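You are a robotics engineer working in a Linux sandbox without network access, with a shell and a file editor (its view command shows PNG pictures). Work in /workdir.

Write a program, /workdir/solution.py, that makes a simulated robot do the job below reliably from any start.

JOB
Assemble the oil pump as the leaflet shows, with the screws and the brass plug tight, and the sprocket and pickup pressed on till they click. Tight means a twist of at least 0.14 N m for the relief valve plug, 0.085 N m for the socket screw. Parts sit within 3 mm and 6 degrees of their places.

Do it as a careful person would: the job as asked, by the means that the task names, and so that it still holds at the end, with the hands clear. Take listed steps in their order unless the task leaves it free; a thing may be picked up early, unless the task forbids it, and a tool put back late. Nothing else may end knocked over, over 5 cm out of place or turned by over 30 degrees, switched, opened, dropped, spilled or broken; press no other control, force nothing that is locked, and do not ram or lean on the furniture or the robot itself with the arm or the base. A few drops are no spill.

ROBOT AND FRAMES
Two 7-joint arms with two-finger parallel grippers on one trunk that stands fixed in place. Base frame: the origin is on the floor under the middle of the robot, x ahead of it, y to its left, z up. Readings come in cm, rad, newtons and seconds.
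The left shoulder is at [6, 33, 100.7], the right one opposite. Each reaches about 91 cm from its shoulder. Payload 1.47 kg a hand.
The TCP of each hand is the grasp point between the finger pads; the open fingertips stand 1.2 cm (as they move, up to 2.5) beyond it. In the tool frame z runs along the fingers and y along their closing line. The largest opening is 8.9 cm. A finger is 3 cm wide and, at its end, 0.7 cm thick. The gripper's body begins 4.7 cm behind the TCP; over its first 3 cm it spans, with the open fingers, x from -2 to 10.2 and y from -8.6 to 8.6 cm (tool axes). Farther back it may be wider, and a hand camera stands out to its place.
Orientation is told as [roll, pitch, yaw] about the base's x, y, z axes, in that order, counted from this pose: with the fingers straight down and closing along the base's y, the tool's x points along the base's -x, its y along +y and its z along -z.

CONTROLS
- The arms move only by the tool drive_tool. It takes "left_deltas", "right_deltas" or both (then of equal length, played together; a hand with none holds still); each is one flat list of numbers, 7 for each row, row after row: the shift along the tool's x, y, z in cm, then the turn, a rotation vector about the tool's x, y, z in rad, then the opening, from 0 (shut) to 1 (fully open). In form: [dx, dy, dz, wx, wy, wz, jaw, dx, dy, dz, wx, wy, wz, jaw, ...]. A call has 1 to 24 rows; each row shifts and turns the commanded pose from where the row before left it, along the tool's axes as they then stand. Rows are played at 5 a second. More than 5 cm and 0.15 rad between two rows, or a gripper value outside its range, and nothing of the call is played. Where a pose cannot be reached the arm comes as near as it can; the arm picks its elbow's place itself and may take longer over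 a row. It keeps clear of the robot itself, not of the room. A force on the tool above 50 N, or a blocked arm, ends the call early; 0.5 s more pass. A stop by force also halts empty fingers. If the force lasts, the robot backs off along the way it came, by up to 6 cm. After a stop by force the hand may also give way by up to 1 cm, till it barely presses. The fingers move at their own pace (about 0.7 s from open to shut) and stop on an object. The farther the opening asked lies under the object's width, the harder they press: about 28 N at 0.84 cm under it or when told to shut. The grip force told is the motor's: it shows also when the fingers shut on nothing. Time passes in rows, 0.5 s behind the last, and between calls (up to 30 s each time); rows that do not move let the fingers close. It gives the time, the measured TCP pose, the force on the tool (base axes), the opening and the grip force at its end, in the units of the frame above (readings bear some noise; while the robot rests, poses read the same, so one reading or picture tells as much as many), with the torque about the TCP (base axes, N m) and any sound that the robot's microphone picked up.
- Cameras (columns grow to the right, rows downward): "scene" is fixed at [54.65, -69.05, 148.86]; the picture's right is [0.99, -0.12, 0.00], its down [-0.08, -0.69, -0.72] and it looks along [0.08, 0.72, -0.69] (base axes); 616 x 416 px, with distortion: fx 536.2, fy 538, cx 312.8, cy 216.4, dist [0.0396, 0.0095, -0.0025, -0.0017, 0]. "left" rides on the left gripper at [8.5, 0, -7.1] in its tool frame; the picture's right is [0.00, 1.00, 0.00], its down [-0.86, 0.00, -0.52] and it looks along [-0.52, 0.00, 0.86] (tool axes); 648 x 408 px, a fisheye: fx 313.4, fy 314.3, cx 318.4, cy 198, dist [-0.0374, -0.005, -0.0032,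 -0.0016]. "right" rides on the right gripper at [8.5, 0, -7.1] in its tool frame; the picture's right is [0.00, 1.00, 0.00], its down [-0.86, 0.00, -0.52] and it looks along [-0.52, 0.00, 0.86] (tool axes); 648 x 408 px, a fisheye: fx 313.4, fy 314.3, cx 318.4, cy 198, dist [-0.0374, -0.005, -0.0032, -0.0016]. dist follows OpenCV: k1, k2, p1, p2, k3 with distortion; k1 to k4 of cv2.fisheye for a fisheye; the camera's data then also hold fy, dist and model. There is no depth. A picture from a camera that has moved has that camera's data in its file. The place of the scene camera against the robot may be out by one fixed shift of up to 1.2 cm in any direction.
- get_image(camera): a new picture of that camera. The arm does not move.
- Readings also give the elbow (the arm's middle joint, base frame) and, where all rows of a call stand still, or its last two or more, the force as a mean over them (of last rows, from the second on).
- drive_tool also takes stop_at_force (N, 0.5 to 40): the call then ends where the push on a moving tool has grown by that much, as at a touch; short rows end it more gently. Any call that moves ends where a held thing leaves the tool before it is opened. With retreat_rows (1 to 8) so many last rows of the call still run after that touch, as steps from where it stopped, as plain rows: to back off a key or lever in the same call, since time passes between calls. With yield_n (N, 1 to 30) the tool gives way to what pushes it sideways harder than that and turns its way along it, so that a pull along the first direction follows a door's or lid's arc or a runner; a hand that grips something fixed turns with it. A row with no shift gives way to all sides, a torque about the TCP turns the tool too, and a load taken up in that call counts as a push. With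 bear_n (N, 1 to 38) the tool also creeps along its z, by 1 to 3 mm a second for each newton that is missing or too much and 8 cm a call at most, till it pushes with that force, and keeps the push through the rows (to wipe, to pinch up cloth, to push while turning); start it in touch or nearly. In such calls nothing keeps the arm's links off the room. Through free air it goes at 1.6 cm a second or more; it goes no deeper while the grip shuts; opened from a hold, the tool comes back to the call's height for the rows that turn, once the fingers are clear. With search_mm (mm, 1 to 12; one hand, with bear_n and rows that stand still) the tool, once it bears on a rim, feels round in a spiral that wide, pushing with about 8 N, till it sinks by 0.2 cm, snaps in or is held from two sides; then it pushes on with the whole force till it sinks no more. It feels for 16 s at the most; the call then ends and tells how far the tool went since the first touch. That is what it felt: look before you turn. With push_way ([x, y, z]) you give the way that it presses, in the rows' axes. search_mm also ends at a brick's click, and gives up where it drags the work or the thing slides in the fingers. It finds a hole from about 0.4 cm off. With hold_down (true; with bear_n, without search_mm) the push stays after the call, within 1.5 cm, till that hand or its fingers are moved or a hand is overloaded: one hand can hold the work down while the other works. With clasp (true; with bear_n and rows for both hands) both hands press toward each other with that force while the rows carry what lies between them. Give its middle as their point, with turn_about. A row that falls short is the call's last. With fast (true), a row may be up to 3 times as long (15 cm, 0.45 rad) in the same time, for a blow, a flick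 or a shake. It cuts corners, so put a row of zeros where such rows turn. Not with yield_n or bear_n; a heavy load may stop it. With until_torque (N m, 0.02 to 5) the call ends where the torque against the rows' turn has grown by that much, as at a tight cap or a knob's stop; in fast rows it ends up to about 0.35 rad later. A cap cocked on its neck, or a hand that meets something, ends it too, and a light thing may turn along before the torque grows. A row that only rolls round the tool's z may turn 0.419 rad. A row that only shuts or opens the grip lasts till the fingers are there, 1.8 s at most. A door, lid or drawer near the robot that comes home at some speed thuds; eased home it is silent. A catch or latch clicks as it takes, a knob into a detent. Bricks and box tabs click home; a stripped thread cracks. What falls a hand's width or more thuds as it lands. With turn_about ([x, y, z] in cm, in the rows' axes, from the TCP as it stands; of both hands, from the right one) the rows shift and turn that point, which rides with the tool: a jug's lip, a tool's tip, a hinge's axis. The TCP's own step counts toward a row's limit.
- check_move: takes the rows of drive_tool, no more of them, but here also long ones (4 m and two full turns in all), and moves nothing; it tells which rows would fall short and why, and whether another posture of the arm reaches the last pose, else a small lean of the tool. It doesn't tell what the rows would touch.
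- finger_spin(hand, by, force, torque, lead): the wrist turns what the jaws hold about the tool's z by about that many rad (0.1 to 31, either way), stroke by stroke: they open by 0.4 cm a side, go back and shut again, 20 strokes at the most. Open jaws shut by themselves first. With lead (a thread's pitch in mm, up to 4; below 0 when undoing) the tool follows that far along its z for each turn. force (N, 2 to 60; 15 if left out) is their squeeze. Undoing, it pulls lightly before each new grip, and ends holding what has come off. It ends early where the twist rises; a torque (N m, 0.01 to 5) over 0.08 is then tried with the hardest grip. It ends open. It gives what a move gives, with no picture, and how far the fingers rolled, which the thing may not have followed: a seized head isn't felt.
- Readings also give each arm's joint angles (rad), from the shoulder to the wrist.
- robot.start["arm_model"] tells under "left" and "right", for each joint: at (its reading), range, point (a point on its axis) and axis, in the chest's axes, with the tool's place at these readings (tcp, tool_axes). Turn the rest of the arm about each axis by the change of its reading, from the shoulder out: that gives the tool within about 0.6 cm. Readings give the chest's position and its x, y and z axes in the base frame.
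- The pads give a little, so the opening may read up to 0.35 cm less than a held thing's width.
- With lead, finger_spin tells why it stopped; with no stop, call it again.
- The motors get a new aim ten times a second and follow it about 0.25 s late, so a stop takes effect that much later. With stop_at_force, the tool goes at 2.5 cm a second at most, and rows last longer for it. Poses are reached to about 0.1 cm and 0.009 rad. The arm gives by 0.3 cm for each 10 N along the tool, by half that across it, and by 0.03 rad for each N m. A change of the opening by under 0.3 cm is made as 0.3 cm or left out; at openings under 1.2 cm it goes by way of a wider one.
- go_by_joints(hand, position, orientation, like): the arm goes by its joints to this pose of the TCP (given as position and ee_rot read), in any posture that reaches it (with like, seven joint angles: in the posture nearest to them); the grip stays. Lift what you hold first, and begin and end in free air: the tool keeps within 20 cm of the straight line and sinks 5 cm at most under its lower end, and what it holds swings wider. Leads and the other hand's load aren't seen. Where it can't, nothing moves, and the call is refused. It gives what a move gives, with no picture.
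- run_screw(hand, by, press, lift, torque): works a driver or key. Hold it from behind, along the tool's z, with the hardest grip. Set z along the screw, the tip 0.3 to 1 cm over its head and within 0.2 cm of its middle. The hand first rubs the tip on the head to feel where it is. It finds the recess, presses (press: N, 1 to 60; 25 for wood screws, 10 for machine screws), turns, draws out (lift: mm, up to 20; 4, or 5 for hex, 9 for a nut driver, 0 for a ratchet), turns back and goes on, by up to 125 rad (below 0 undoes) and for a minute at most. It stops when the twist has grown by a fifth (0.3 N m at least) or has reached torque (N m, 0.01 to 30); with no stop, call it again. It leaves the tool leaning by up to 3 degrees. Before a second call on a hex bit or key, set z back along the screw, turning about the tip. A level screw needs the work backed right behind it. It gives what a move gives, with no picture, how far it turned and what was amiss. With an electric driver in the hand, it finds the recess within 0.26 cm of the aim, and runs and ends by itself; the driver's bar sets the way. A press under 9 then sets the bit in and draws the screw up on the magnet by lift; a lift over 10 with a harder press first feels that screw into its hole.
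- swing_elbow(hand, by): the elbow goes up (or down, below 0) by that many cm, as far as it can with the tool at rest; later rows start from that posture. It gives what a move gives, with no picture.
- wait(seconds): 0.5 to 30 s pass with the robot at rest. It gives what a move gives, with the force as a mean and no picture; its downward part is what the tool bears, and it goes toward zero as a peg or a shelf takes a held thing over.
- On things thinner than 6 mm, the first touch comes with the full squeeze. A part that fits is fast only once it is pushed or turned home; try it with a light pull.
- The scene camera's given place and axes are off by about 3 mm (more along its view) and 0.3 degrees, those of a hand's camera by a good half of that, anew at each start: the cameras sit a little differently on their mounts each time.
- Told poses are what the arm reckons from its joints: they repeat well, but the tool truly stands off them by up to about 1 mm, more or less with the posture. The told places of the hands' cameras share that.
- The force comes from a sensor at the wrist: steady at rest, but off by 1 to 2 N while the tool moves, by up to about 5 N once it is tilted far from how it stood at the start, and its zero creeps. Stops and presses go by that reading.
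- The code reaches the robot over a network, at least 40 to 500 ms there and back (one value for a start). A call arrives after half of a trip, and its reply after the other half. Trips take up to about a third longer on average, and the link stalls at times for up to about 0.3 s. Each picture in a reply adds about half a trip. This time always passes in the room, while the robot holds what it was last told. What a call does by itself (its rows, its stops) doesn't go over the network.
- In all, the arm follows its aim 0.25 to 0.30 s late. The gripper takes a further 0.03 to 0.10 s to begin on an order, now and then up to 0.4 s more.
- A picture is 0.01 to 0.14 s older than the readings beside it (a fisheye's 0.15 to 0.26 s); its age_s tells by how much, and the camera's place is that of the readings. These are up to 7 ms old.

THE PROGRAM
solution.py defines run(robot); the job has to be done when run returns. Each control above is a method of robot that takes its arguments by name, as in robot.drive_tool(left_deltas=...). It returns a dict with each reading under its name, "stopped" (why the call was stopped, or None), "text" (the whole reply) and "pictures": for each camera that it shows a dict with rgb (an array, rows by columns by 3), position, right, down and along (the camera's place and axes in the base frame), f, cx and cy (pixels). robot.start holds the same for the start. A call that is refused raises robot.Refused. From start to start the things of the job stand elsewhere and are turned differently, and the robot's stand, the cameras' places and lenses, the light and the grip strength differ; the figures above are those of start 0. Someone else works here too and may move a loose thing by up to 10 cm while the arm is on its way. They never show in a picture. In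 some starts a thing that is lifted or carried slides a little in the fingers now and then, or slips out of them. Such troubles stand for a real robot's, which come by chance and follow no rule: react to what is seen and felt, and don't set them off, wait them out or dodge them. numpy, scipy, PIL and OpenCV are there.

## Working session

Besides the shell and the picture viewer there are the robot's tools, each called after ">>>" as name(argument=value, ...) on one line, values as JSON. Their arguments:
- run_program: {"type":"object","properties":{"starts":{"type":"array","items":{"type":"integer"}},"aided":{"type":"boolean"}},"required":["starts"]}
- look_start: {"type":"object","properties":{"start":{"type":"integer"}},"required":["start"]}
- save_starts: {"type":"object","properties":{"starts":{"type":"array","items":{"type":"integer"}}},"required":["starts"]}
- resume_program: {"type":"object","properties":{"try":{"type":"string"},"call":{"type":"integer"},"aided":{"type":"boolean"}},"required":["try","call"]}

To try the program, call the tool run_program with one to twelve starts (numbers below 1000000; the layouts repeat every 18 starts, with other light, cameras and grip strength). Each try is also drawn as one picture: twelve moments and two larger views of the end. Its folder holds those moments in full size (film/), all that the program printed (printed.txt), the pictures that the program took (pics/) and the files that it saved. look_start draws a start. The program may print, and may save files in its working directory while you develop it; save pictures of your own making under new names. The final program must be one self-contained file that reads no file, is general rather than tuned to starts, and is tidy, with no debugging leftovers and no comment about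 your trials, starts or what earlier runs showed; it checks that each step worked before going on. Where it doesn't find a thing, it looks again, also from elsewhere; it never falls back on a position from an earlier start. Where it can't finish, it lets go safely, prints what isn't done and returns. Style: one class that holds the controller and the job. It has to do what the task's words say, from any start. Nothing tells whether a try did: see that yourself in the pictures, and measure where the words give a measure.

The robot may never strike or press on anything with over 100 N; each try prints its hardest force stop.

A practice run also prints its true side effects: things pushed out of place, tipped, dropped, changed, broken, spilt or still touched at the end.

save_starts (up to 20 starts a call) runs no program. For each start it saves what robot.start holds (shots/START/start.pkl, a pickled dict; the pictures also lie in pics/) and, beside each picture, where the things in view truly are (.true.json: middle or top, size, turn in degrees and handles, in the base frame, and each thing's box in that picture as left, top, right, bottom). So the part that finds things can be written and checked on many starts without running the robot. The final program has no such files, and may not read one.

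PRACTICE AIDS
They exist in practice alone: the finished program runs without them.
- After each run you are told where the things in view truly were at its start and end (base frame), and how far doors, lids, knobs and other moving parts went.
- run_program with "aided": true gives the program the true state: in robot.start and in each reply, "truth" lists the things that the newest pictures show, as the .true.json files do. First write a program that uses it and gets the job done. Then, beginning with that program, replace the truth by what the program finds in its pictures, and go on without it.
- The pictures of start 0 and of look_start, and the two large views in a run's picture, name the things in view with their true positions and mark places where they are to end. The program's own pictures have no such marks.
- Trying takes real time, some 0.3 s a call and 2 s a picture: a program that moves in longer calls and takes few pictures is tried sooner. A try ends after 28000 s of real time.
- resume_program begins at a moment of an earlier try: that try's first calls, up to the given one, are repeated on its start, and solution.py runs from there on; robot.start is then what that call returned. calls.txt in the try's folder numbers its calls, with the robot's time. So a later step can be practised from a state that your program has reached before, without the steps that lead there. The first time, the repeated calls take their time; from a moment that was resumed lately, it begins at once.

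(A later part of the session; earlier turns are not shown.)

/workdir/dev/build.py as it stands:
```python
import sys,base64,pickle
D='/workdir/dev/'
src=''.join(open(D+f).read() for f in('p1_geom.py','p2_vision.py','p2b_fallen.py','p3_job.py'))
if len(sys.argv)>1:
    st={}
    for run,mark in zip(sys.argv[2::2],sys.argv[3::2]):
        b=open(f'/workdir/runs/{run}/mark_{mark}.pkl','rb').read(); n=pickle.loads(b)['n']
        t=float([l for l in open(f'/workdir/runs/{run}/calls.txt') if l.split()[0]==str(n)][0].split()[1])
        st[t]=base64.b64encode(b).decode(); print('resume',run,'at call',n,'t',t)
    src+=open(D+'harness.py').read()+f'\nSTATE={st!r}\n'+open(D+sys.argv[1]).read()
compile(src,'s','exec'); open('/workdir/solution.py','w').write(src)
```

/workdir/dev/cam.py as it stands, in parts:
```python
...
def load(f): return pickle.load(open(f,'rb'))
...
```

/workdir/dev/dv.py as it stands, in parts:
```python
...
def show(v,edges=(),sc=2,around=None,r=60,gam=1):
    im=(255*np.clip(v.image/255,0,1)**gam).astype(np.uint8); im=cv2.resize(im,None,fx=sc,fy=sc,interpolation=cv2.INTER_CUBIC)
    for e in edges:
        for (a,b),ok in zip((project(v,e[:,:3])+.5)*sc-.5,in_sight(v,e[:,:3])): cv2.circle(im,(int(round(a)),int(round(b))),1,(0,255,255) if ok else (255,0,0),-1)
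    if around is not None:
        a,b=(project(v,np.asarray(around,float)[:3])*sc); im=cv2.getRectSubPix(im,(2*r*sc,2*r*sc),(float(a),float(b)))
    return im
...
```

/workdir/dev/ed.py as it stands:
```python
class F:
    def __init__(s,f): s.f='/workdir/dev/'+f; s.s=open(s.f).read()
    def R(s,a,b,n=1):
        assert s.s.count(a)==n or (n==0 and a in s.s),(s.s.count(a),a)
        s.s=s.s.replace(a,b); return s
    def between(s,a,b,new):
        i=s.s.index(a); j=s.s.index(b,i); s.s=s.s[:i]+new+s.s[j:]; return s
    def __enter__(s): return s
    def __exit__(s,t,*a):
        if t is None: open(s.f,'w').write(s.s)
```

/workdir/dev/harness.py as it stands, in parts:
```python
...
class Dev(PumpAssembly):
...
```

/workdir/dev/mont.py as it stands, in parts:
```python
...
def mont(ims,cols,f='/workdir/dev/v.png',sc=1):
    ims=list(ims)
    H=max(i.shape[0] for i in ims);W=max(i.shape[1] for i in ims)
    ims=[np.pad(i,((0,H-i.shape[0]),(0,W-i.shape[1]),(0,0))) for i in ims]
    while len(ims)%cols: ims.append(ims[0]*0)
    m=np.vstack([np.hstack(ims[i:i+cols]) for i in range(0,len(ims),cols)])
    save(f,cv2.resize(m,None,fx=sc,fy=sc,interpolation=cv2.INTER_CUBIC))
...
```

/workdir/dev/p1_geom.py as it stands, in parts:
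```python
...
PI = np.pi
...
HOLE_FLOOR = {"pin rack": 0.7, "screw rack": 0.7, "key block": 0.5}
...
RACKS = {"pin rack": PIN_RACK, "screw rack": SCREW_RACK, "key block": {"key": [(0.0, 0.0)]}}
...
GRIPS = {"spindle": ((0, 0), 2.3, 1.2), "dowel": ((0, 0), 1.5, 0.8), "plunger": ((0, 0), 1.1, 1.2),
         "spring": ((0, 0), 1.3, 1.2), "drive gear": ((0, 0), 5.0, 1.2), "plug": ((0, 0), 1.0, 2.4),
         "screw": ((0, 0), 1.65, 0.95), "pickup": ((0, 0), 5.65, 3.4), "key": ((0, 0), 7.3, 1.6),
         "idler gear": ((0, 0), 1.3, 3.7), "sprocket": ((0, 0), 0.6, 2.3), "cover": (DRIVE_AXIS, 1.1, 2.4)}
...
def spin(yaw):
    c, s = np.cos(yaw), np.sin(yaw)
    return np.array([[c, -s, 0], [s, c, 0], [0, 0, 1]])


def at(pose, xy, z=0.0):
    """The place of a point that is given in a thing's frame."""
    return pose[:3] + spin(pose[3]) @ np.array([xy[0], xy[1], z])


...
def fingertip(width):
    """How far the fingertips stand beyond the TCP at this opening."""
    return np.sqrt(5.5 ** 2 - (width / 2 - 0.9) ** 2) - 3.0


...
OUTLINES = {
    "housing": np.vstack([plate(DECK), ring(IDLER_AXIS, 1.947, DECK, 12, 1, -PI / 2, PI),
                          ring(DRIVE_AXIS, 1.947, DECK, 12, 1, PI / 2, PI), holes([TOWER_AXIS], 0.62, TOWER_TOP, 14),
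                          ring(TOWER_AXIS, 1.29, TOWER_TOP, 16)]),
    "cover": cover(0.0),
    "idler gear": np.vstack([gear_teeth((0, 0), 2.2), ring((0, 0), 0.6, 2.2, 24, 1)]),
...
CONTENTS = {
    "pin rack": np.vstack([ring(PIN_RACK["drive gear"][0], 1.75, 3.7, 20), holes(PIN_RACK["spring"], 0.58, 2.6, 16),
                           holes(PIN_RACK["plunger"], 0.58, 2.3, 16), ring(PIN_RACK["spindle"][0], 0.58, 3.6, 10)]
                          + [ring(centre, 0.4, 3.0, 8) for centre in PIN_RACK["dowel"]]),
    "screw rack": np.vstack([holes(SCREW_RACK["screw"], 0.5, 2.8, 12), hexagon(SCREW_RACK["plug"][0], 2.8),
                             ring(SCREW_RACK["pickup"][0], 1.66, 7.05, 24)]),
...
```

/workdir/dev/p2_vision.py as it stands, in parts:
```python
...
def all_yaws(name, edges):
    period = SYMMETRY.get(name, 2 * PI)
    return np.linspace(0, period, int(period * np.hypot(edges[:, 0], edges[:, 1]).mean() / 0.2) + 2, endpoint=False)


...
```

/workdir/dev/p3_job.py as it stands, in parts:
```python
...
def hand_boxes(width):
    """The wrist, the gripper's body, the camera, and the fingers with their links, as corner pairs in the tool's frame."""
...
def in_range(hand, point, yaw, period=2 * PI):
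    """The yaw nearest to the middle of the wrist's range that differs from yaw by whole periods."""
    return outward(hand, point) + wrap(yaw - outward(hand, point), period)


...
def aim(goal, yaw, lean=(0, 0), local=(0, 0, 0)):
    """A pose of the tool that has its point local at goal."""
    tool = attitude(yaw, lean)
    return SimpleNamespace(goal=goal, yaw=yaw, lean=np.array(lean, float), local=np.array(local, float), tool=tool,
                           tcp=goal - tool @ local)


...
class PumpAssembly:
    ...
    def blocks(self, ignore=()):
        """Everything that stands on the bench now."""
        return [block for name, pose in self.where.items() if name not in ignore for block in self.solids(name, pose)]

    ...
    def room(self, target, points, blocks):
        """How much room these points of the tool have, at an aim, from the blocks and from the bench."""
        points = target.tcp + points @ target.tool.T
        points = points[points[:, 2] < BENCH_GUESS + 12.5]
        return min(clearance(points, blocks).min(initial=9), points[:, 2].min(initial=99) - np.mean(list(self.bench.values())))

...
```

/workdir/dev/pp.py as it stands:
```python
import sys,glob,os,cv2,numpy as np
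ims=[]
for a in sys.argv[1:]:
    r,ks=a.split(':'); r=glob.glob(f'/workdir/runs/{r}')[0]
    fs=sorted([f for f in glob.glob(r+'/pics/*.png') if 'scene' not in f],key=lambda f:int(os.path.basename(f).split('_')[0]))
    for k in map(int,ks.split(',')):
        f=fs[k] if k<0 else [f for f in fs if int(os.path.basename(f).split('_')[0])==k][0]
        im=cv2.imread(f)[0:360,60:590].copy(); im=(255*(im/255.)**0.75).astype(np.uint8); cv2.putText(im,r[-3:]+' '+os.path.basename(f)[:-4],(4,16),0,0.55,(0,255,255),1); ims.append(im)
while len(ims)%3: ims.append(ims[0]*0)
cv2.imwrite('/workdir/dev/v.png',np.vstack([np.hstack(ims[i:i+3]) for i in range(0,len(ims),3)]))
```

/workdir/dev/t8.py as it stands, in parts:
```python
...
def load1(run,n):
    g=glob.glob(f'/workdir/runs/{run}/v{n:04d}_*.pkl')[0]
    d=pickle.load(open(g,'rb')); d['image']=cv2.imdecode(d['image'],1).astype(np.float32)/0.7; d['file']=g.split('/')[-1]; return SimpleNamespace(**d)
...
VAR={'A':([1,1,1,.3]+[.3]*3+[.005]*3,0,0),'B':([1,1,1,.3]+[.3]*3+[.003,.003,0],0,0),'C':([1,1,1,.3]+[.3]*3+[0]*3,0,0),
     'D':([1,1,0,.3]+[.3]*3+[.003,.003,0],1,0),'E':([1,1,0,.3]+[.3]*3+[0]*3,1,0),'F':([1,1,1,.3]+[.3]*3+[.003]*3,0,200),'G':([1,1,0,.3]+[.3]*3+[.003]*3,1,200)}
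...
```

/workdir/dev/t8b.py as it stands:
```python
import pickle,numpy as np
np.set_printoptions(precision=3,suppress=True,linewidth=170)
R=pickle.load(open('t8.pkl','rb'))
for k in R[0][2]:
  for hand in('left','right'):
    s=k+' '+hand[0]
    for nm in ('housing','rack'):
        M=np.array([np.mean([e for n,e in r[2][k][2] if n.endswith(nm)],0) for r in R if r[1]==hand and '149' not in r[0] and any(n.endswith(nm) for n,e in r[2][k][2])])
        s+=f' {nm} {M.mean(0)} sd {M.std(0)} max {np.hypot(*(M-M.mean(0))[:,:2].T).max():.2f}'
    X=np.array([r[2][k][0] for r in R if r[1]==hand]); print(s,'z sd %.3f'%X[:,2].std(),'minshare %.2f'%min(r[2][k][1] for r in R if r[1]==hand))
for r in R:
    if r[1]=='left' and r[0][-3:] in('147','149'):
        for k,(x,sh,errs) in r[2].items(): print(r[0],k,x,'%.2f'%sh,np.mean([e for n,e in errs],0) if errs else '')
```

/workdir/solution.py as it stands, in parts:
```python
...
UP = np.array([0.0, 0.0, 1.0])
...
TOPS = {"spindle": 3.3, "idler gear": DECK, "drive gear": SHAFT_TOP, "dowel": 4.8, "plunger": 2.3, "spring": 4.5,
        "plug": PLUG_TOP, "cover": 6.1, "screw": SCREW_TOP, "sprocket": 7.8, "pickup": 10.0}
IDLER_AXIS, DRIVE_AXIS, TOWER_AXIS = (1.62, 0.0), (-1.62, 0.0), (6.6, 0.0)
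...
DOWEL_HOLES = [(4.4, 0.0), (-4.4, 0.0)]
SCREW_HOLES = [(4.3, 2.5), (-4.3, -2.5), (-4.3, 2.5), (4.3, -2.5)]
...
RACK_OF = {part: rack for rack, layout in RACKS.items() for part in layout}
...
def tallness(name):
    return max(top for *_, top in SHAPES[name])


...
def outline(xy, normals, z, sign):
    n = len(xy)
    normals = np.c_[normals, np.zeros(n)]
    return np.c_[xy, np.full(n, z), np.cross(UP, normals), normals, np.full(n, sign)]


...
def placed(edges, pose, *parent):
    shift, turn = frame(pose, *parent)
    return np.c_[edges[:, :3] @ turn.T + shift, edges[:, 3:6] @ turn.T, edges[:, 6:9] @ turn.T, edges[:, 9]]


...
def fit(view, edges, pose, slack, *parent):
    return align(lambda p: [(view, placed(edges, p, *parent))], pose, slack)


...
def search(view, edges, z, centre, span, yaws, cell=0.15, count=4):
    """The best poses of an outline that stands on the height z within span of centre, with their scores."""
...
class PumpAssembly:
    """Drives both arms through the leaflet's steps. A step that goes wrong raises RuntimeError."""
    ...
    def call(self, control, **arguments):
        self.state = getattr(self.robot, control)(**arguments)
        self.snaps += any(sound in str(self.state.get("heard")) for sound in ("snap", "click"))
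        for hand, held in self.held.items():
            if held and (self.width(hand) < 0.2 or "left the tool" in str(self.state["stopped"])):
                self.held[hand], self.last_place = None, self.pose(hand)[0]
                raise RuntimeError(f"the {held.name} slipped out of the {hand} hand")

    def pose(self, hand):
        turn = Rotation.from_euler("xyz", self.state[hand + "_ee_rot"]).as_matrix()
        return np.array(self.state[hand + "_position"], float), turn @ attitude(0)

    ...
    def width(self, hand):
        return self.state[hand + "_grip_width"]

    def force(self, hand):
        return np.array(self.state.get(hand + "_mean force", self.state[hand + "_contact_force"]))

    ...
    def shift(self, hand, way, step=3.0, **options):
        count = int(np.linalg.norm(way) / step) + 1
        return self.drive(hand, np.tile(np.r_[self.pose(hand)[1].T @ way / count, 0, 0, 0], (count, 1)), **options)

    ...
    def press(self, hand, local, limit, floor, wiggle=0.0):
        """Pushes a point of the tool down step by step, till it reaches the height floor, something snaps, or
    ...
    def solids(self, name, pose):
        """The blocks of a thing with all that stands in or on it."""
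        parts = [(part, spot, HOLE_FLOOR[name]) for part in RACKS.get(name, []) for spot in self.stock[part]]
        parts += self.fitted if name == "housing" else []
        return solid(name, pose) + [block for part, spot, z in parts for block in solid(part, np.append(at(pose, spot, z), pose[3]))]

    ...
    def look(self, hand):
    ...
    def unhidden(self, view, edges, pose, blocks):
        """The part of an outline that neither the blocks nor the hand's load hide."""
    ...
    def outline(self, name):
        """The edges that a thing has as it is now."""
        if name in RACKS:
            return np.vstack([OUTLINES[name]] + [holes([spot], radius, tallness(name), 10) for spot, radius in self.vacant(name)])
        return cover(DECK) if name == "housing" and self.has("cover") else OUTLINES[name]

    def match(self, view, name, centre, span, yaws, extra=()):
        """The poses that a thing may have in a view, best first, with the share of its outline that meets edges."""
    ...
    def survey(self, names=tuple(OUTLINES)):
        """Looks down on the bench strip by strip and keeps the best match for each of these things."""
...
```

View /workdir/dev/v.png

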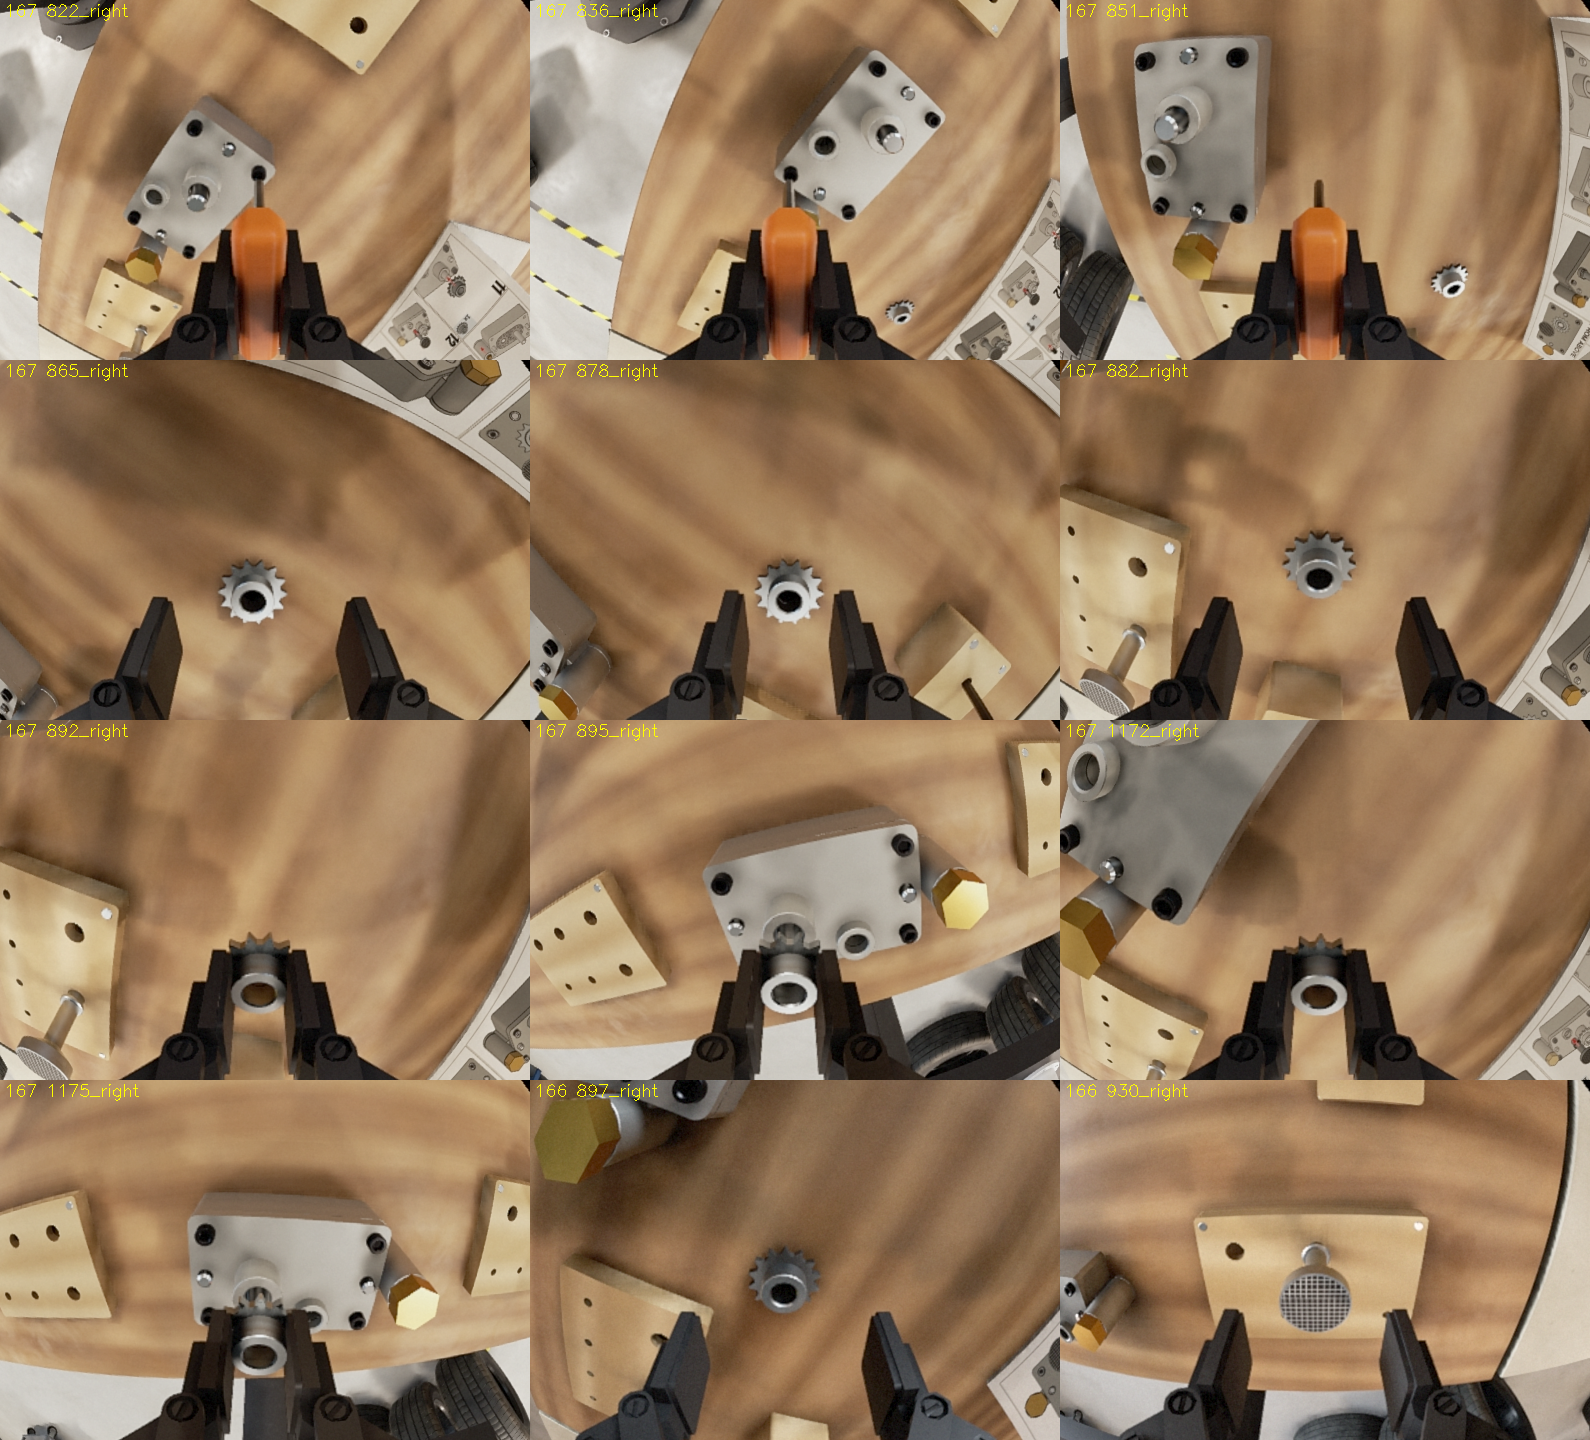

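```bash
cd /workdir/dev; cat ../runs/049_start167/pics/895_right.json | tr -d ' \n' | cut -c1-900; echo; sed -n 1,12p cam.py; awk '$3=="s" && $4=="get_image"{printf "%s(%d) ",$1,$2}' ../runs/049_start167/calls.txt | tr ' ' '\n' | tail -14 | tr '\n' ' '; echo; sed -n 858,935p ../runs/049_start167/calls.txt | awk '{printf "%s:%.1f%s ",$1,$2-p,substr($4,1,1); p=$2}'
```

```text
{"position":[68.49,-2.48,91.69],"right":[-0.3366,-0.9416,-0.0074],"down":[-0.8058,0.284,0.5196],"along":[-0.4872,0.1809,-0.8543],"f":313.4,"cx":318.4,"cy":198.0,"fy":314.3,"dist":[-0.0374,-0.005,-0.0032,-0.0016],"model":"fisheye","age_s":0.177}

import numpy as np, cv2, pickle, json
def proj(P,X):
    X=np.asarray(X,float); d=X-np.asarray(P['position'])
    x,y,z=d@np.asarray(P['right']),d@np.asarray(P['down']),d@np.asarray(P['along'])
    k=P['dist']
    if P['model']=='fisheye':
        r=np.hypot(x,y)+1e-12; t=np.arctan2(r,z); t2=t*t
        s=t*(1+t2*(k[0]+t2*(k[1]+t2*(k[2]+t2*k[3]))))/r
        return np.stack([P['cx']+P['f']*x*s,P['cy']+P['fy']*y*s],-1)
    x,y=x/z,y/z; r2=x*x+y*y; s=1+r2*(k[0]+r2*(k[1]+r2*k[4]))
    return np.stack([P['cx']+P['f']*(x*s+2*k[2]*x*y+k[3]*(r2+2*x*x)),P['cy']+P['fy']*(y*s+k[2]*(r2+2*y*y)+2*k[3]*x*y)],-1)
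def plane(P,o,ex,ey,w,h,res):
795(1666) 809(1700) 822(1722) 825(1728) 835(1743) 838(1750) 907(1876) 1087(2237) 1095(2254) 1101(2267) 1110(2281) 1113(2288) 1133(2322) 1145(2340) 
858:1782.8d 859:3.1d 860:3.1d 861:3.0d 862:1.6d 863:1.3d 864:1.3d 865:1.3d 866:1.3d 867:1.3d 868:1.3d 869:1.8d 870:1.5d 871:1.5d 872:3.0d 873:3.0d 874:1.8d 875:1.2d 876:1.6d 877:1.3d 878:1.4d 879:1.4d 880:1.2d 881:1.4d 882:1.5d 883:3.0d 884:3.0d 885:3.1d 886:3.1d 887:1.7d 888:1.4d 889:1.5d 890:1.3d 891:1.2d 892:1.3d 893:1.3d 894:1.2d 895:1.5d 896:3.0d 897:3.2d 898:3.1d 899:1.6d 900:1.5d 901:2.3d 902:3.3d 903:3.5d 904:1.4d 905:2.4d 906:1.3w 907:0.3g 908:1.6d 909:1.1d 910:1.1d 911:1.1d 912:1.1d 913:1.1d 914:2.0d 915:1.5d 916:3.1d 917:3.0d 918:3.1d 919:1.8d 920:1.3d 921:1.1d 922:2.3d 923:1.4d 924:3.1d 925:3.0d 926:3.1d 927:1.7d 928:1.2d 929:1.1d 930:1.1d 931:2.1d 932:1.4d 933:3.2d 934:3.1d 935:3.0d 
```

```bash
cd /workdir/dev; cp ../solution.py old/final_049.py; cat > e31.py <<'E'
def run(robot):
    j=Dev(robot); h='right'; j.opening[h]=0
    def T(tag):
        t={t['name']:t for t in j.state.get('truth') or []}
        print(tag,[(k[:10],t[k]['centre'],t[k]['tilt'],t[k]['yaw']) for k in('drive sprocket','drive gear','pump housing') if k in t],j.pose(h)[0],j.width(h),j.force(h))
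    v=j.look(h); j.call('wait',seconds=0.5); T('start')
    j.shift(h,-2.0*UP,0.15,stop_at_force=4); T('touch'); j.look(h)
    j.where['housing']=np.array([60.8,-1.3,74,-1.6]); 
    j.press(h,np.array([0,0,3.1]),9,74+6.45,0.14); T('press'); j.look(h)
E
python3 build.py e31.py
```

```text
(no output)
```

>>> resume_program(try="049_start167", call=840, aided=true)

```text
start 167: the program ran to its end; ended at 1771 s after 12 calls; force stops 0; side effects: op sprocket is still touched; picture: runs/050_start167/film.png
truly, at the start (base frame, cm): pump housing middle [73.8, -2.3, 76.7], turned -95.0 degrees; dowel pin middle [59.0, 23.0, 75.9], turned -90.0 degrees; dowel pin middle [59.0, 19.0, 75.9], turned -90.0 degrees; idler spindle middle [59.0, 14.5, 76.2], turned -90.0 degrees; idler gear middle [61.2, 3.8, 75.1], turned -72.0 degrees; drive gear middle [64.0, 14.5, 78.2], turned -90.0 degrees; relief plunger middle [64.0, 23.0, 75.6], turned -90.0 degrees; relief spring middle [64.0, 19.0, 75.8], turned -90.0 degrees; pump cover middle [75.7, 25.5, 75.3], turned -57.0 degrees; socket screw middle [58.9, -18.1, 75.8], turned -90.0 degrees; socket screw middle [58.9, -21.7, 75.8], turned -90.0 degrees; socket screw middle [58.9, -25.3, 75.8], turned -90.0 degrees; socket screw middle [58.9, -28.9, 75.8], turned -90.0 degrees; relief valve plug middle [63.9, -18.7, 75.8], turned -90.0 degrees; drive sprocket middle [79.5, -16.2, 74.8], turned -108.0 degrees; oil pickup middle [63.9, -23.9, 77.9], turned -90.0 degrees
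truly, at the end (base frame, cm): pump housing middle [60.7, -2.7, 76.7], turned -96.0 degrees; dowel pin middle [61.3, 3.1, 77.6], turned -99.0 degrees; dowel pin middle [60.4, -5.7, 77.6], turned -85.0 degrees; idler spindle middle [60.7, -2.9, 75.8], turned -95.0 degrees; idler gear middle [60.7, -2.9, 76.3], turned 120.0 degrees; drive gear middle [61.1, 0.3, 77.9], turned -79.0 degrees; relief plunger middle [60.2, -7.9, 75.4], turned -93.0 degrees; relief spring middle [60.2, -7.9, 77.4], turned -95.0 degrees; pump cover middle [60.9, -1.3, 78.7], turned -96.0 degrees; socket screw middle [62.9, -5.9, 77.7], turned -106.0 degrees; socket screw middle [58.8, 3.2, 77.7], turned -110.0 degrees; socket screw middle [63.8, 2.7, 77.7], turned -112.0 degrees; socket screw middle [57.9, -5.3, 77.7], turned -111.0 degrees; relief valve plug middle [60.2, -7.9, 79.7], turned -144.0 degrees; drive sprocket middle [60.5, 0.5, 82.2], turned 119.0 degrees; oil pickup middle [63.9, -23.9, 77.9], turned -90.0 degrees
start [('drive spro', [60.5, 0.6, 82.2], 1, 121.0), ('drive gear', [61.1, 0.3, 77.9], 0, -79.0), ('pump housi', [60.7, -2.7, 76.7], 0, -96.0)] [60.47  0.56 84.47] 2.16 [-0.49 -0.21  6.57]
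      [4 1758s] drive_tool stopped in row 3 (right hand): touch 
touch [('drive spro', [60.4, 0.5, 82.2], 3, 119.0), ('drive gear', [61.1, 0.3, 77.9], 0, -79.0), ('pump housi', [60.7, -2.7, 76.7], 0, -96.0)] [60.43  0.51 84.42] 2.16 [0.7 0.9 0.5]
   press 9 0.14 7.35 -> 7.33 [0.7 0.5 1.2]
press [('drive spro', [60.5, 0.5, 82.2], 3, 119.0), ('drive gear', [61.1, 0.3, 77.9], 0, -79.0), ('pump housi', [60.7, -2.7, 76.7], 0, -96.0)] [60.47  0.48 84.43] 2.16 [0.7 0.5 1.2]
```

```bash
cd /workdir/dev; python3 build.py; cmp ../solution.py old/final_049.py; cat >> dv.py <<'E'
def pv(run,n,width):
    """view from a picture of an unaided run (nominal mount)"""
    f=glob.glob(f'/workdir/runs/{run}/pics/{n:03d}_*.png')[0]; P=json.load(open(f[:-3]+'json')); rgb=cv2.imread(f)[...,::-1]
    im=cv2.GaussianBlur(rgb.astype(np.float32),(0,0),0.6); im*=110/np.median(im[60:300,120:520].mean(2))
    A=np.stack([P['right'],P['down'],P['along']],1); a=np.arctan2(0.5196,0.8544); C=np.array([[0,1,0],[-np.cos(a),0,-np.sin(a)],[-np.sin(a),0,np.cos(a)]]).T
    tool=A@C.T; o=np.array(P['position'])
    return SimpleNamespace(hand=f.split('_')[-1][:-4],image=im,origin=o,axes=A,focal=np.array([P['f'],P['fy']]),centre=np.array([P['cx'],P['cy']]),dist=np.array(P['dist']),tcp=o-tool@[8.5,0,-7.1],tool=tool,width=width,file=f.split('/')[-1])
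E
cat > t10.py <<'E'
from dv import *
ims=[]
for n in (895,965,1175):
    v=pv('049_start167',n,2.16)
    j=PumpAssembly.__new__(PumpAssembly); j.stock={k:[] for k in RACK_OF}; j.bench={'right':74.0}
    j.fitted=[(n_,h,TOPS[n_]-tallness(n_)) for n_,h in [('spindle',IDLER_AXIS),('idler gear',IDLER_AXIS),('drive gear',DRIVE_AXIS),*[('dowel',h) for h in DOWEL_HOLES],('plug',TOWER_AXIS),('cover',(0,0)),*[('screw',h) for h in SCREW_HOLES]]]
    T=np.array([60.88,-1.31,74,np.radians(-96)]); j.where={'housing':T}
    j.held={'right':SimpleNamespace(name='sprocket',foot=np.array([0,0,3.1]),axes=np.diag([-1.,1,-1]))}; j.pose=lambda h:(v.tcp,v.tool)
    e=j.outline('housing'); print(n,v.tcp,search(v,e,74,T,1.0,T[3]+np.linspace(-.12,.12,9),0.1,1))
    m=j.match(v,'housing',T,1.0,T[3]+np.linspace(-.12,.12,9))[0]; print(m.pose,m.share)
    seen=j.unhidden(v,e,T,j.solids('housing',T)); print(len(seen),len(e),'from truth',fit(v,seen,T,[1,1,.2,.2]),'search seen',search(v,seen,74,T,1.0,T[3]+np.linspace(-.12,.12,9),0.1,1))
    ims.append(show(v,[placed(seen,m.pose)],2,T+[0,0,4,0],135,0.75))
mont(ims,3)
E
python3 t10.py
```

```text
895 [60.503  0.431 84.591] [(array([60.88 , -1.41 , 74.   , -1.676]), 0.5428122878074646)]
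[60.885 -1.356 74.038 -1.677] 0.7
91 148 from truth (array([60.884, -1.356, 74.036, -1.677]), np.float64(0.7)) search seen [(array([60.98 , -1.41 , 74.   , -1.676]), 0.8242170810699463)]
965 [60.383  0.392 85.352] [(array([60.98 , -1.41 , 74.   , -1.676]), 0.5781275033950806)]
[60.963 -1.334 74.078 -1.681] 0.7303370786516854
93 148 from truth (array([60.964, -1.335, 74.079, -1.681]), np.float64(0.7303370786516854)) search seen [(array([60.98 , -1.41 , 74.   , -1.676]), 0.8238102793693542)]
1175 [61.178  0.19  85.253] [(array([60.98 , -1.31 , 74.   , -1.676]), 0.505820095539093)]
[60.987 -1.342 74.045 -1.681] 0.7142857142857143
88 148 from truth (array([60.987, -1.341, 74.048, -1.68 ]), np.float64(0.7283950617283951)) search seen [(array([60.98 , -1.31 , 74.   , -1.676]), 0.724381685256958)]
```

View /workdir/dev/v.png

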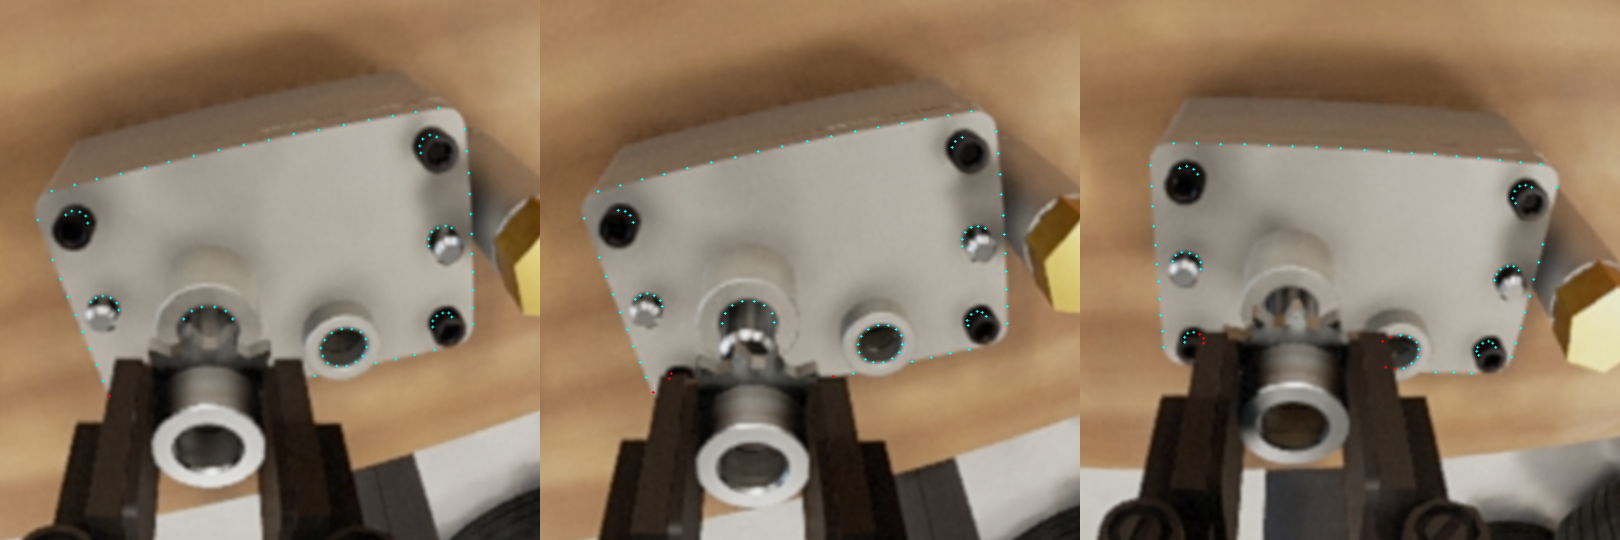

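```bash
cd /workdir/dev; cat > t11.py <<'E'
from dv import *
v=pv('049_start167',892,2.16); ims=[]
for yaw in np.linspace(-.22,.22,9):
    par=(v.tcp+v.tool@[0,0,3.1],v.tool@np.diag([-1.,1,-1])@spin(yaw))
    c,s=fit(v,OUTLINES['sprocket'],np.zeros(6),[.2,.03,.03,.1,0,0],par); print('%.2f'%yaw,c,'%.2f'%s)
    if len(ims)<1 or (abs(c[2])>.4 and len(ims)<2): ims.append(show(v,[placed(OUTLINES['sprocket'],c,par)],5,par[0]+UP,55,.75))
mont(ims,2)
E
python3 t11.py; python3 - <<'E'
import glob,re,collections,numpy as np
out=collections.defaultdict(list)
for r in sorted(glob.glob('/workdir/runs/04[1368]_*')):
    for l in open(r+'/log.txt'):
        if l.startswith('##'): step=l[3:].strip()
        m=re.match(r'   inspect \[([^]]*)\] \[([^]]*)\] \[([^]]*)\]',l)
        if m: out[step].append((r[-12:],np.array(m[2].split()+m[3].split(),float)))
np.set_printoptions(precision=2,suppress=True)
for k,v in out.items():
    a=np.array([x for _,x in v]); print(k,len(a),'mean',a.mean(0),'sd',a.std(0),'zero',(abs(a).sum(1)==0).sum())
    for n,x in v:
        if abs(x[:3]).max()>0.2: print('   ',n,x)
E
```

```text
-0.22 [0.022 0.026 0.187 0.009 0.    0.   ] 0.48
-0.17 [-0.026 -0.01   0.25  -0.098  0.     0.   ] 0.42
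-0.11 [ 0.093  0.039  0.124 -0.084  0.     0.   ] 0.44
-0.05 [ 0.18   0.01   0.029 -0.015  0.     0.   ] 0.34
0.00 [ 0.043  0.02   0.179 -0.07   0.     0.   ] 0.39
0.06 [0.209 0.024 0.006 0.006 0.    0.   ] 0.33
0.11 [0.128 0.003 0.089 0.141 0.    0.   ] 0.49
0.17 [-0.079 -0.019  0.304  0.015  0.     0.   ] 0.38
0.22 [ 0.11  -0.003  0.109  0.032  0.     0.   ] 0.48
fit the idler gear 45 mean [ 0.01  0.01  0.01  0.    0.   -0.  ] sd [0.05 0.04 0.03 0.   0.   0.  ] zero 0
fit the drive gear 46 mean [ 0.03 -0.01  0.01  0.    0.   -0.  ] sd [0.05 0.04 0.03 0.   0.   0.04] zero 0
fit the cover 66 mean [-0.    0.01  0.01 -0.   -0.    0.  ] sd [0.03 0.03 0.03 0.01 0.01 0.01] zero 0
press on the sprocket 32 mean [ 0.02  0.01 -0.04  0.    0.    0.  ] sd [0.04 0.04 0.04 0.   0.   0.02] zero 1
```

View /workdir/dev/v.png

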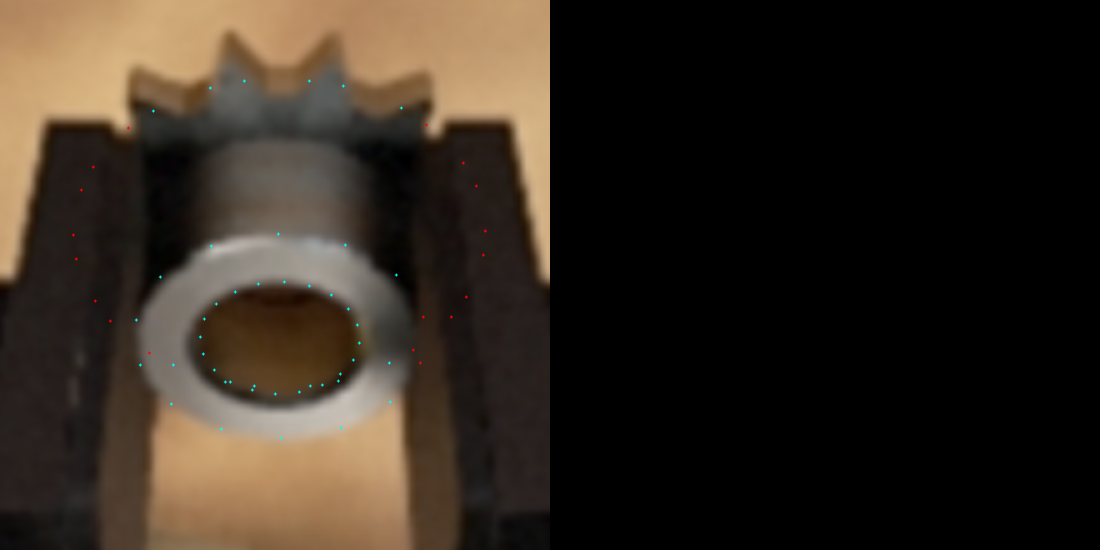

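```bash
cd /workdir/dev; python3 - <<'E'
from ed import F
with F('p2_vision.py') as f:
    f.R('''Each number stays within about its slack of start, or is fixed if that is 0.''','''Each number stays within three times its slack of start.''')
    f.R('''        steps = least_squares(misses, steps, loss="cauchy", f_scale=reach / 4, xtol=1e-4, ftol=1e-4, max_nfev=25).x''',
        '''        steps = least_squares(misses, steps, bounds=(-3, 3), loss="cauchy", f_scale=reach / 4, xtol=1e-4, ftol=1e-4, max_nfev=25).x''')
E
python3 t11.py; python3 pp.py 049_start161:73,87,91,95,106,118; sed -n 68,84p ../runs/049_start161/calls.txt | tr '\n' ';'
```

```text
-0.22 [0.118 0.047 0.09  0.024 0.    0.   ] 0.51
-0.17 [ 0.119  0.053  0.09  -0.067  0.     0.   ] 0.42
-0.11 [ 0.123  0.041  0.09  -0.085  0.     0.   ] 0.42
-0.05 [ 0.192  0.005  0.015 -0.013  0.     0.   ] 0.30
0.00 [ 0.124  0.007  0.09  -0.08   0.     0.   ] 0.34
0.06 [0.217 0.018 0.008 0.013 0.    0.   ] 0.39
0.11 [0.132 0.003 0.084 0.141 0.    0.   ] 0.49
0.17 [ 0.12  -0.057  0.09  -0.     0.     0.   ] 0.38
0.22 [ 0.136 -0.012  0.08   0.034  0.     0.   ] 0.47
68 165.4 s drive_tool;69 166.9 s go_by_joints;70 169.0 s drive_tool;71 170.0 s wait;72 170.1 s get_image;73 172.4 s drive_tool;74 174.7 s drive_tool;75 175.8 s wait;76 175.8 s get_image;77 178.0 s drive_tool;78 179.1 s wait;79 179.2 s get_image;80 182.2 s drive_tool;81 184.3 s drive_tool;82 185.4 s wait;83 185.5 s get_image;84 187.6 s drive_tool;
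```

View /workdir/dev/v.png

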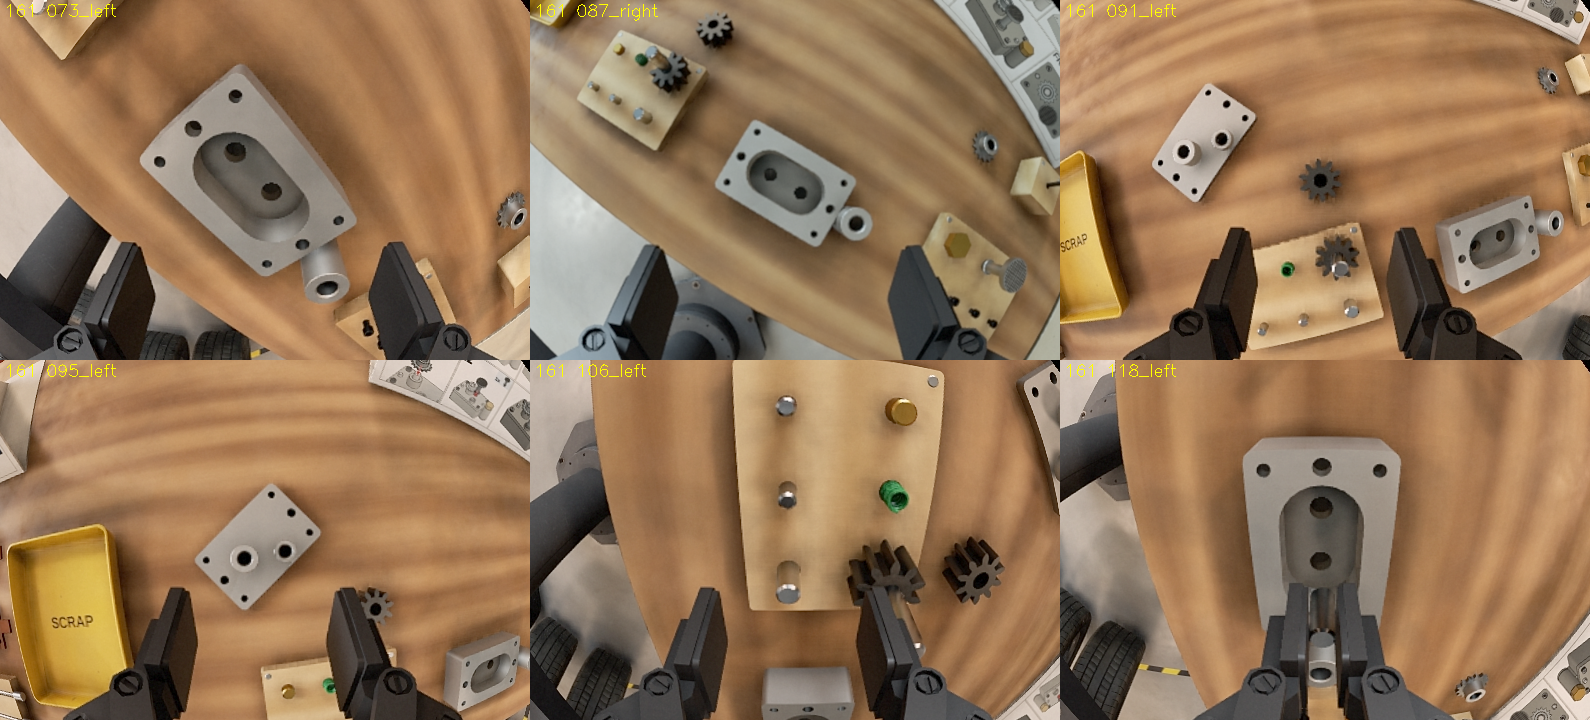

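```bash
cd /workdir/dev; cat > t12.py <<'E'
from dv import *
for op in (5.5,4.5,4.0):
    j=PumpAssembly.__new__(PumpAssembly); j.stock={name: list(spots) for layout in RACKS.values() for name, spots in layout.items()}; j.fitted=[]
    j.where={'pin rack':np.array([61.5,18.5,74,0]),'screw rack':np.array([61.5,-23.5,74,0]),'key block':np.array([75.5,-26.5,74,0]),'housing':np.array([60,-1.1,74,-PI/2])}
    s=''
    for hand,name,turn,across in [('left','spindle',-PI/2,-1),('left','drive gear',-PI/2,0),('left','dowel',-PI/2,-.85),('left','dowel',-PI/2,0),('left','plunger',-PI/2,0),('left','spring',-PI/2,0),('right','plug',-2*PI/3,0),*[('right','screw',PI,-.8*np.sign(h[1])) for h in SCREW_HOLES],('right','key',-PI/2,-.4),('right','pickup',PI,0)]:
        rack,(_,height,width),spot=RACK_OF[name],GRIPS[name],j.stock[name].pop(0); pose=j.where[rack]
        t=lambda z:aim(at(pose,spot,HOLE_FLOOR[rack]+z),in_range(hand,pose,pose[3]+turn),local=[across,0,fingertip(width)])
        def dense(w): return np.vstack([np.stack(np.meshgrid(*[np.linspace(a,b,25) for a,b in zip(*c)]),-1).reshape(-1,3) for c in hand_boxes(w)])
        s+=' | %s %.2f %.2f'%(name,j.room(t(tallness(name)+2),dense(op),j.blocks()),j.room(t(height),dense(width+.9),j.blocks()))
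    print(op,s)
E
python3 t12.py
```

```text
Traceback (most recent call last):
  File "/workdir/dev/t12.py", line 10, in <module>
    s+=' | %s %.2f %.2f'%(name,j.room(t(tallness(name)+2),dense(op),j.blocks()),j.room(t(height),dense(width+.9),j.blocks()))
                               ~~~~~~^^^^^^^^^^^^^^^^^^^^^^^^^^^^^^^^^^^^^^^^^^
  File "<string>", line 1278, in room
AttributeError: 'PumpAssembly' object has no attribute 'bench'. Did you mean: 'fetch'?
```

```bash
cd /workdir/dev; sed -i 's/j.fitted=\[\]/j.fitted=[]; j.bench={"a":74.}/' t12.py; python3 t12.py
```

```text
5.5  | spindle 0.15 -0.52 | drive gear 6.91 2.79 | dowel 2.50 0.68 | dowel 2.50 0.68 | plunger 3.12 0.29 | spring 3.71 0.49 | plug 1.31 0.24 | screw 1.59 0.68 | screw 2.30 0.68 | screw 1.32 0.60 | screw 2.20 0.83 | key 9.00 3.81 | pickup 7.60 4.94
4.5  | spindle 0.65 -0.52 | drive gear 6.76 2.79 | dowel 2.35 0.68 | dowel 2.63 0.68 | plunger 2.76 0.29 | spring 3.56 0.49 | plug 1.30 0.24 | screw 1.75 0.68 | screw 2.15 0.68 | screw 1.13 0.60 | screw 2.20 0.83 | key 9.00 3.81 | pickup 7.60 4.94
4.0  | spindle 0.90 -0.52 | drive gear 6.70 2.79 | dowel 2.19 0.68 | dowel 2.69 0.68 | plunger 2.60 0.29 | spring 3.50 0.49 | plug 1.30 0.24 | screw 1.69 0.68 | screw 2.09 0.68 | screw 1.07 0.60 | screw 2.20 0.83 | key 9.00 3.81 | pickup 7.60 4.94
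```

```bash
cd /workdir/dev; python3 - <<'E'
from ed import F
with F('p3_job.py') as f:
    f.R('''        self.opening[hand] = 5.5
''','''        self.opening[hand] = 4.5 if name == "spindle" else 5.5
''')
E
cat > t13.py <<'E'
import t8
from t8 import *
t8.VAR.clear(); t8.VAR['B']=([1,1,1,.3]+[.3]*3+[.003,.003,0],0,0)
if __name__=='__main__':
    runs=sorted(os.path.basename(r) for r in glob.glob('/workdir/runs/04[136]_*'))
    with Pool(2) as p: R=sum(p.map(one,runs,1),[])
    pickle.dump(R,open('t8.pkl','wb'))
E
OMP_NUM_THREADS=1 python3 t13.py; python3 t8b.py
cat > t14.py <<'E'
from t8 import *
def one(run):
    out=[]
    for l in open(f'/workdir/runs/{run}/log.txt'):
        if l.startswith('## set up'): break
        m=re.match(r'\s+match\[(\d+)\] ([a-z ]+) 20 \[([^\]]*)\] ([0-9.]+) ([0-9.]+)',l)
        if m and float(m[5])>0.8:
            v=load1(run,int(m[1])); name=m[2]
            j=PumpAssembly.__new__(PumpAssembly); j.fitted=[]; j.stock={n: list(s) for la in RACKS.values() for n, s in la.items()}; j.where=v.where; j.held={'left':None,'right':None}; j.bench={'left':74.,'right':74.}
            ms=j.match(v,name,[round(v.tcp[0])+7,round(v.tcp[1])],(20,16),all_yaws(name,OUTLINES[name]),[CONTENTS[name]] if name in CONTENTS else [])
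            p=np.array(m[3].split(),float); out.append((run,name,float(m[5]),ms[0].merit,np.linalg.norm((p-ms[0].pose)[:3])))
    return out
if __name__=='__main__':
    runs=sorted(os.path.basename(r) for r in glob.glob('/workdir/runs/04[36]_*'))
    with Pool(2) as p: R=sum(p.map(one,runs,1),[])
    print(len(R)); [print(r) for r in R if abs(r[2]-r[3])>0.06 or r[4]>0.15]
E
OMP_NUM_THREADS=1 python3 t14.py
```

```text
B l housing [-0.023 -0.009  0.032] sd [0.052 0.048 0.056] max 0.16 rack [-0.011 -0.021  0.061] sd [0.047 0.047 0.057] max 0.15 z sd 0.054 minshare 0.71
B r housing [-0.014  0.02  -0.054] sd [0.041 0.053 0.072] max 0.22 rack [ 0.003 -0.011 -0.029] sd [0.046 0.061 0.069] max 0.21 z sd 0.069 minshare 0.72
046_start147 B [60.073 -0.774 74.077 -1.571  0.153 -0.105  0.151 -0.008 -0.005  0.   ] 0.71 [ 0.029 -0.006  0.069]
046_start149 B [60.368 -1.063 74.095 -1.571  0.22   0.145  0.193 -0.002  0.003  0.   ] 0.86 [ 0.11  -0.04   0.789]
268
('043_start136', 'key block', 0.84, np.float64(0.7707959949336154), np.float64(2.3441241387523024))
('043_start138', 'cover', 0.96, np.float64(0.4268850994271201), np.float64(1.9680596117580957))
('043_start140', 'cover', 0.98, np.float64(0.4112542054137668), np.float64(1.7346682056359621))
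('043_start141', 'key block', 1.12, np.float64(1.1660526169068886), np.float64(0.15868606759365317))
('043_start142', 'screw rack', 1.08, np.float64(1.08041875494851), np.float64(1.0186000028945654))
('043_start143', 'screw rack', 1.06, np.float64(1.0770799259344737), np.float64(0.42580998192592673))
('043_start143', 'cover', 0.86, np.float64(0.41701996044532674), np.float64(2.0243481259621823))
('043_start144', 'screw rack', 1.08, np.float64(1.0850804060697556), np.float64(1.0114365489010981))
('043_start146', 'sprocket', 1.07, np.float64(0.9964597470927656), np.float64(0.01927744833456592))
('043_start146', 'key block', 0.9, np.float64(0.8015269544862565), np.float64(0.2905649930535767))
('046_start147', 'sprocket', 1.03, np.float64(0.9685988781913635), np.float64(0.010008668865602185))
('046_start148', 'key block', 0.97, np.float64(0.6913587599992752), np.float64(6.1797793014171445))
('046_start152', 'screw rack', 1.08, np.float64(1.0877719577815799), np.float64(1.0291521295741886))
('046_start152', 'key block', 0.9, np.float64(0.7368006859979932), np.float64(0.6311934468382842))
('046_start152', 'cover', 1.0, np.float64(0.6166655519898508), np.float64(20.51720618203539))
('046_start154', 'sprocket', 0.82, np.float64(0.8907004769070673), np.float64(0.01554633192663509))
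('046_start154', 'key block', 0.96, np.float64(0.8477780585703643), np.float64(2.189958802923822))
('046_start156', 'cover', 0.86, np.float64(0.34907249180046285), np.float64(2.7660339991391614))
```

```bash
cd /workdir/dev; cat > t14.py <<'E'
from t8 import *
def one(run):
    ns=[]
    for l in open(f'/workdir/runs/{run}/log.txt'):
        if l.startswith('## set up'): break
        m=re.match(r'\s+match\[(\d+)\]',l)
        if m and int(m[1]) not in ns: ns.append(int(m[1]))
    vs=[load1(run,n) for n in ns]
    j=PumpAssembly.__new__(PumpAssembly); j.fitted=[]; j.stock={n: list(s) for la in RACKS.values() for n, s in la.items()}; j.where={}; j.held={'left':None,'right':None}; j.bench={'left':74.,'right':74.}
    j.travel=lambda *a:0; j.look=lambda h:vs.pop(0)
    try: j.survey()
    except Exception as e: return run,'ERR',repr(e),list(j.where)
    old=pickle.load(open(f'/workdir/runs/{run}/mark_2.pkl','rb'))['where']
    return run[-3:],len(ns),round(max(np.linalg.norm((old[k]-j.where[k])[:3]) for k in old),2)
if __name__=='__main__':
    runs=sorted(os.path.basename(r) for r in glob.glob('/workdir/runs/04[136]_*'))
    with Pool(2) as p: print(*[' '.join(map(str,r))+' |' for r in p.map(one,runs,1)])
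E
OMP_NUM_THREADS=1 python3 t14.py; python3 build.py; cp ../solution.py old/final_051.py
```

```text
Still running in the background as job /tmp/bash_jobs.1000/19767cedd67a (pid 6342).
```

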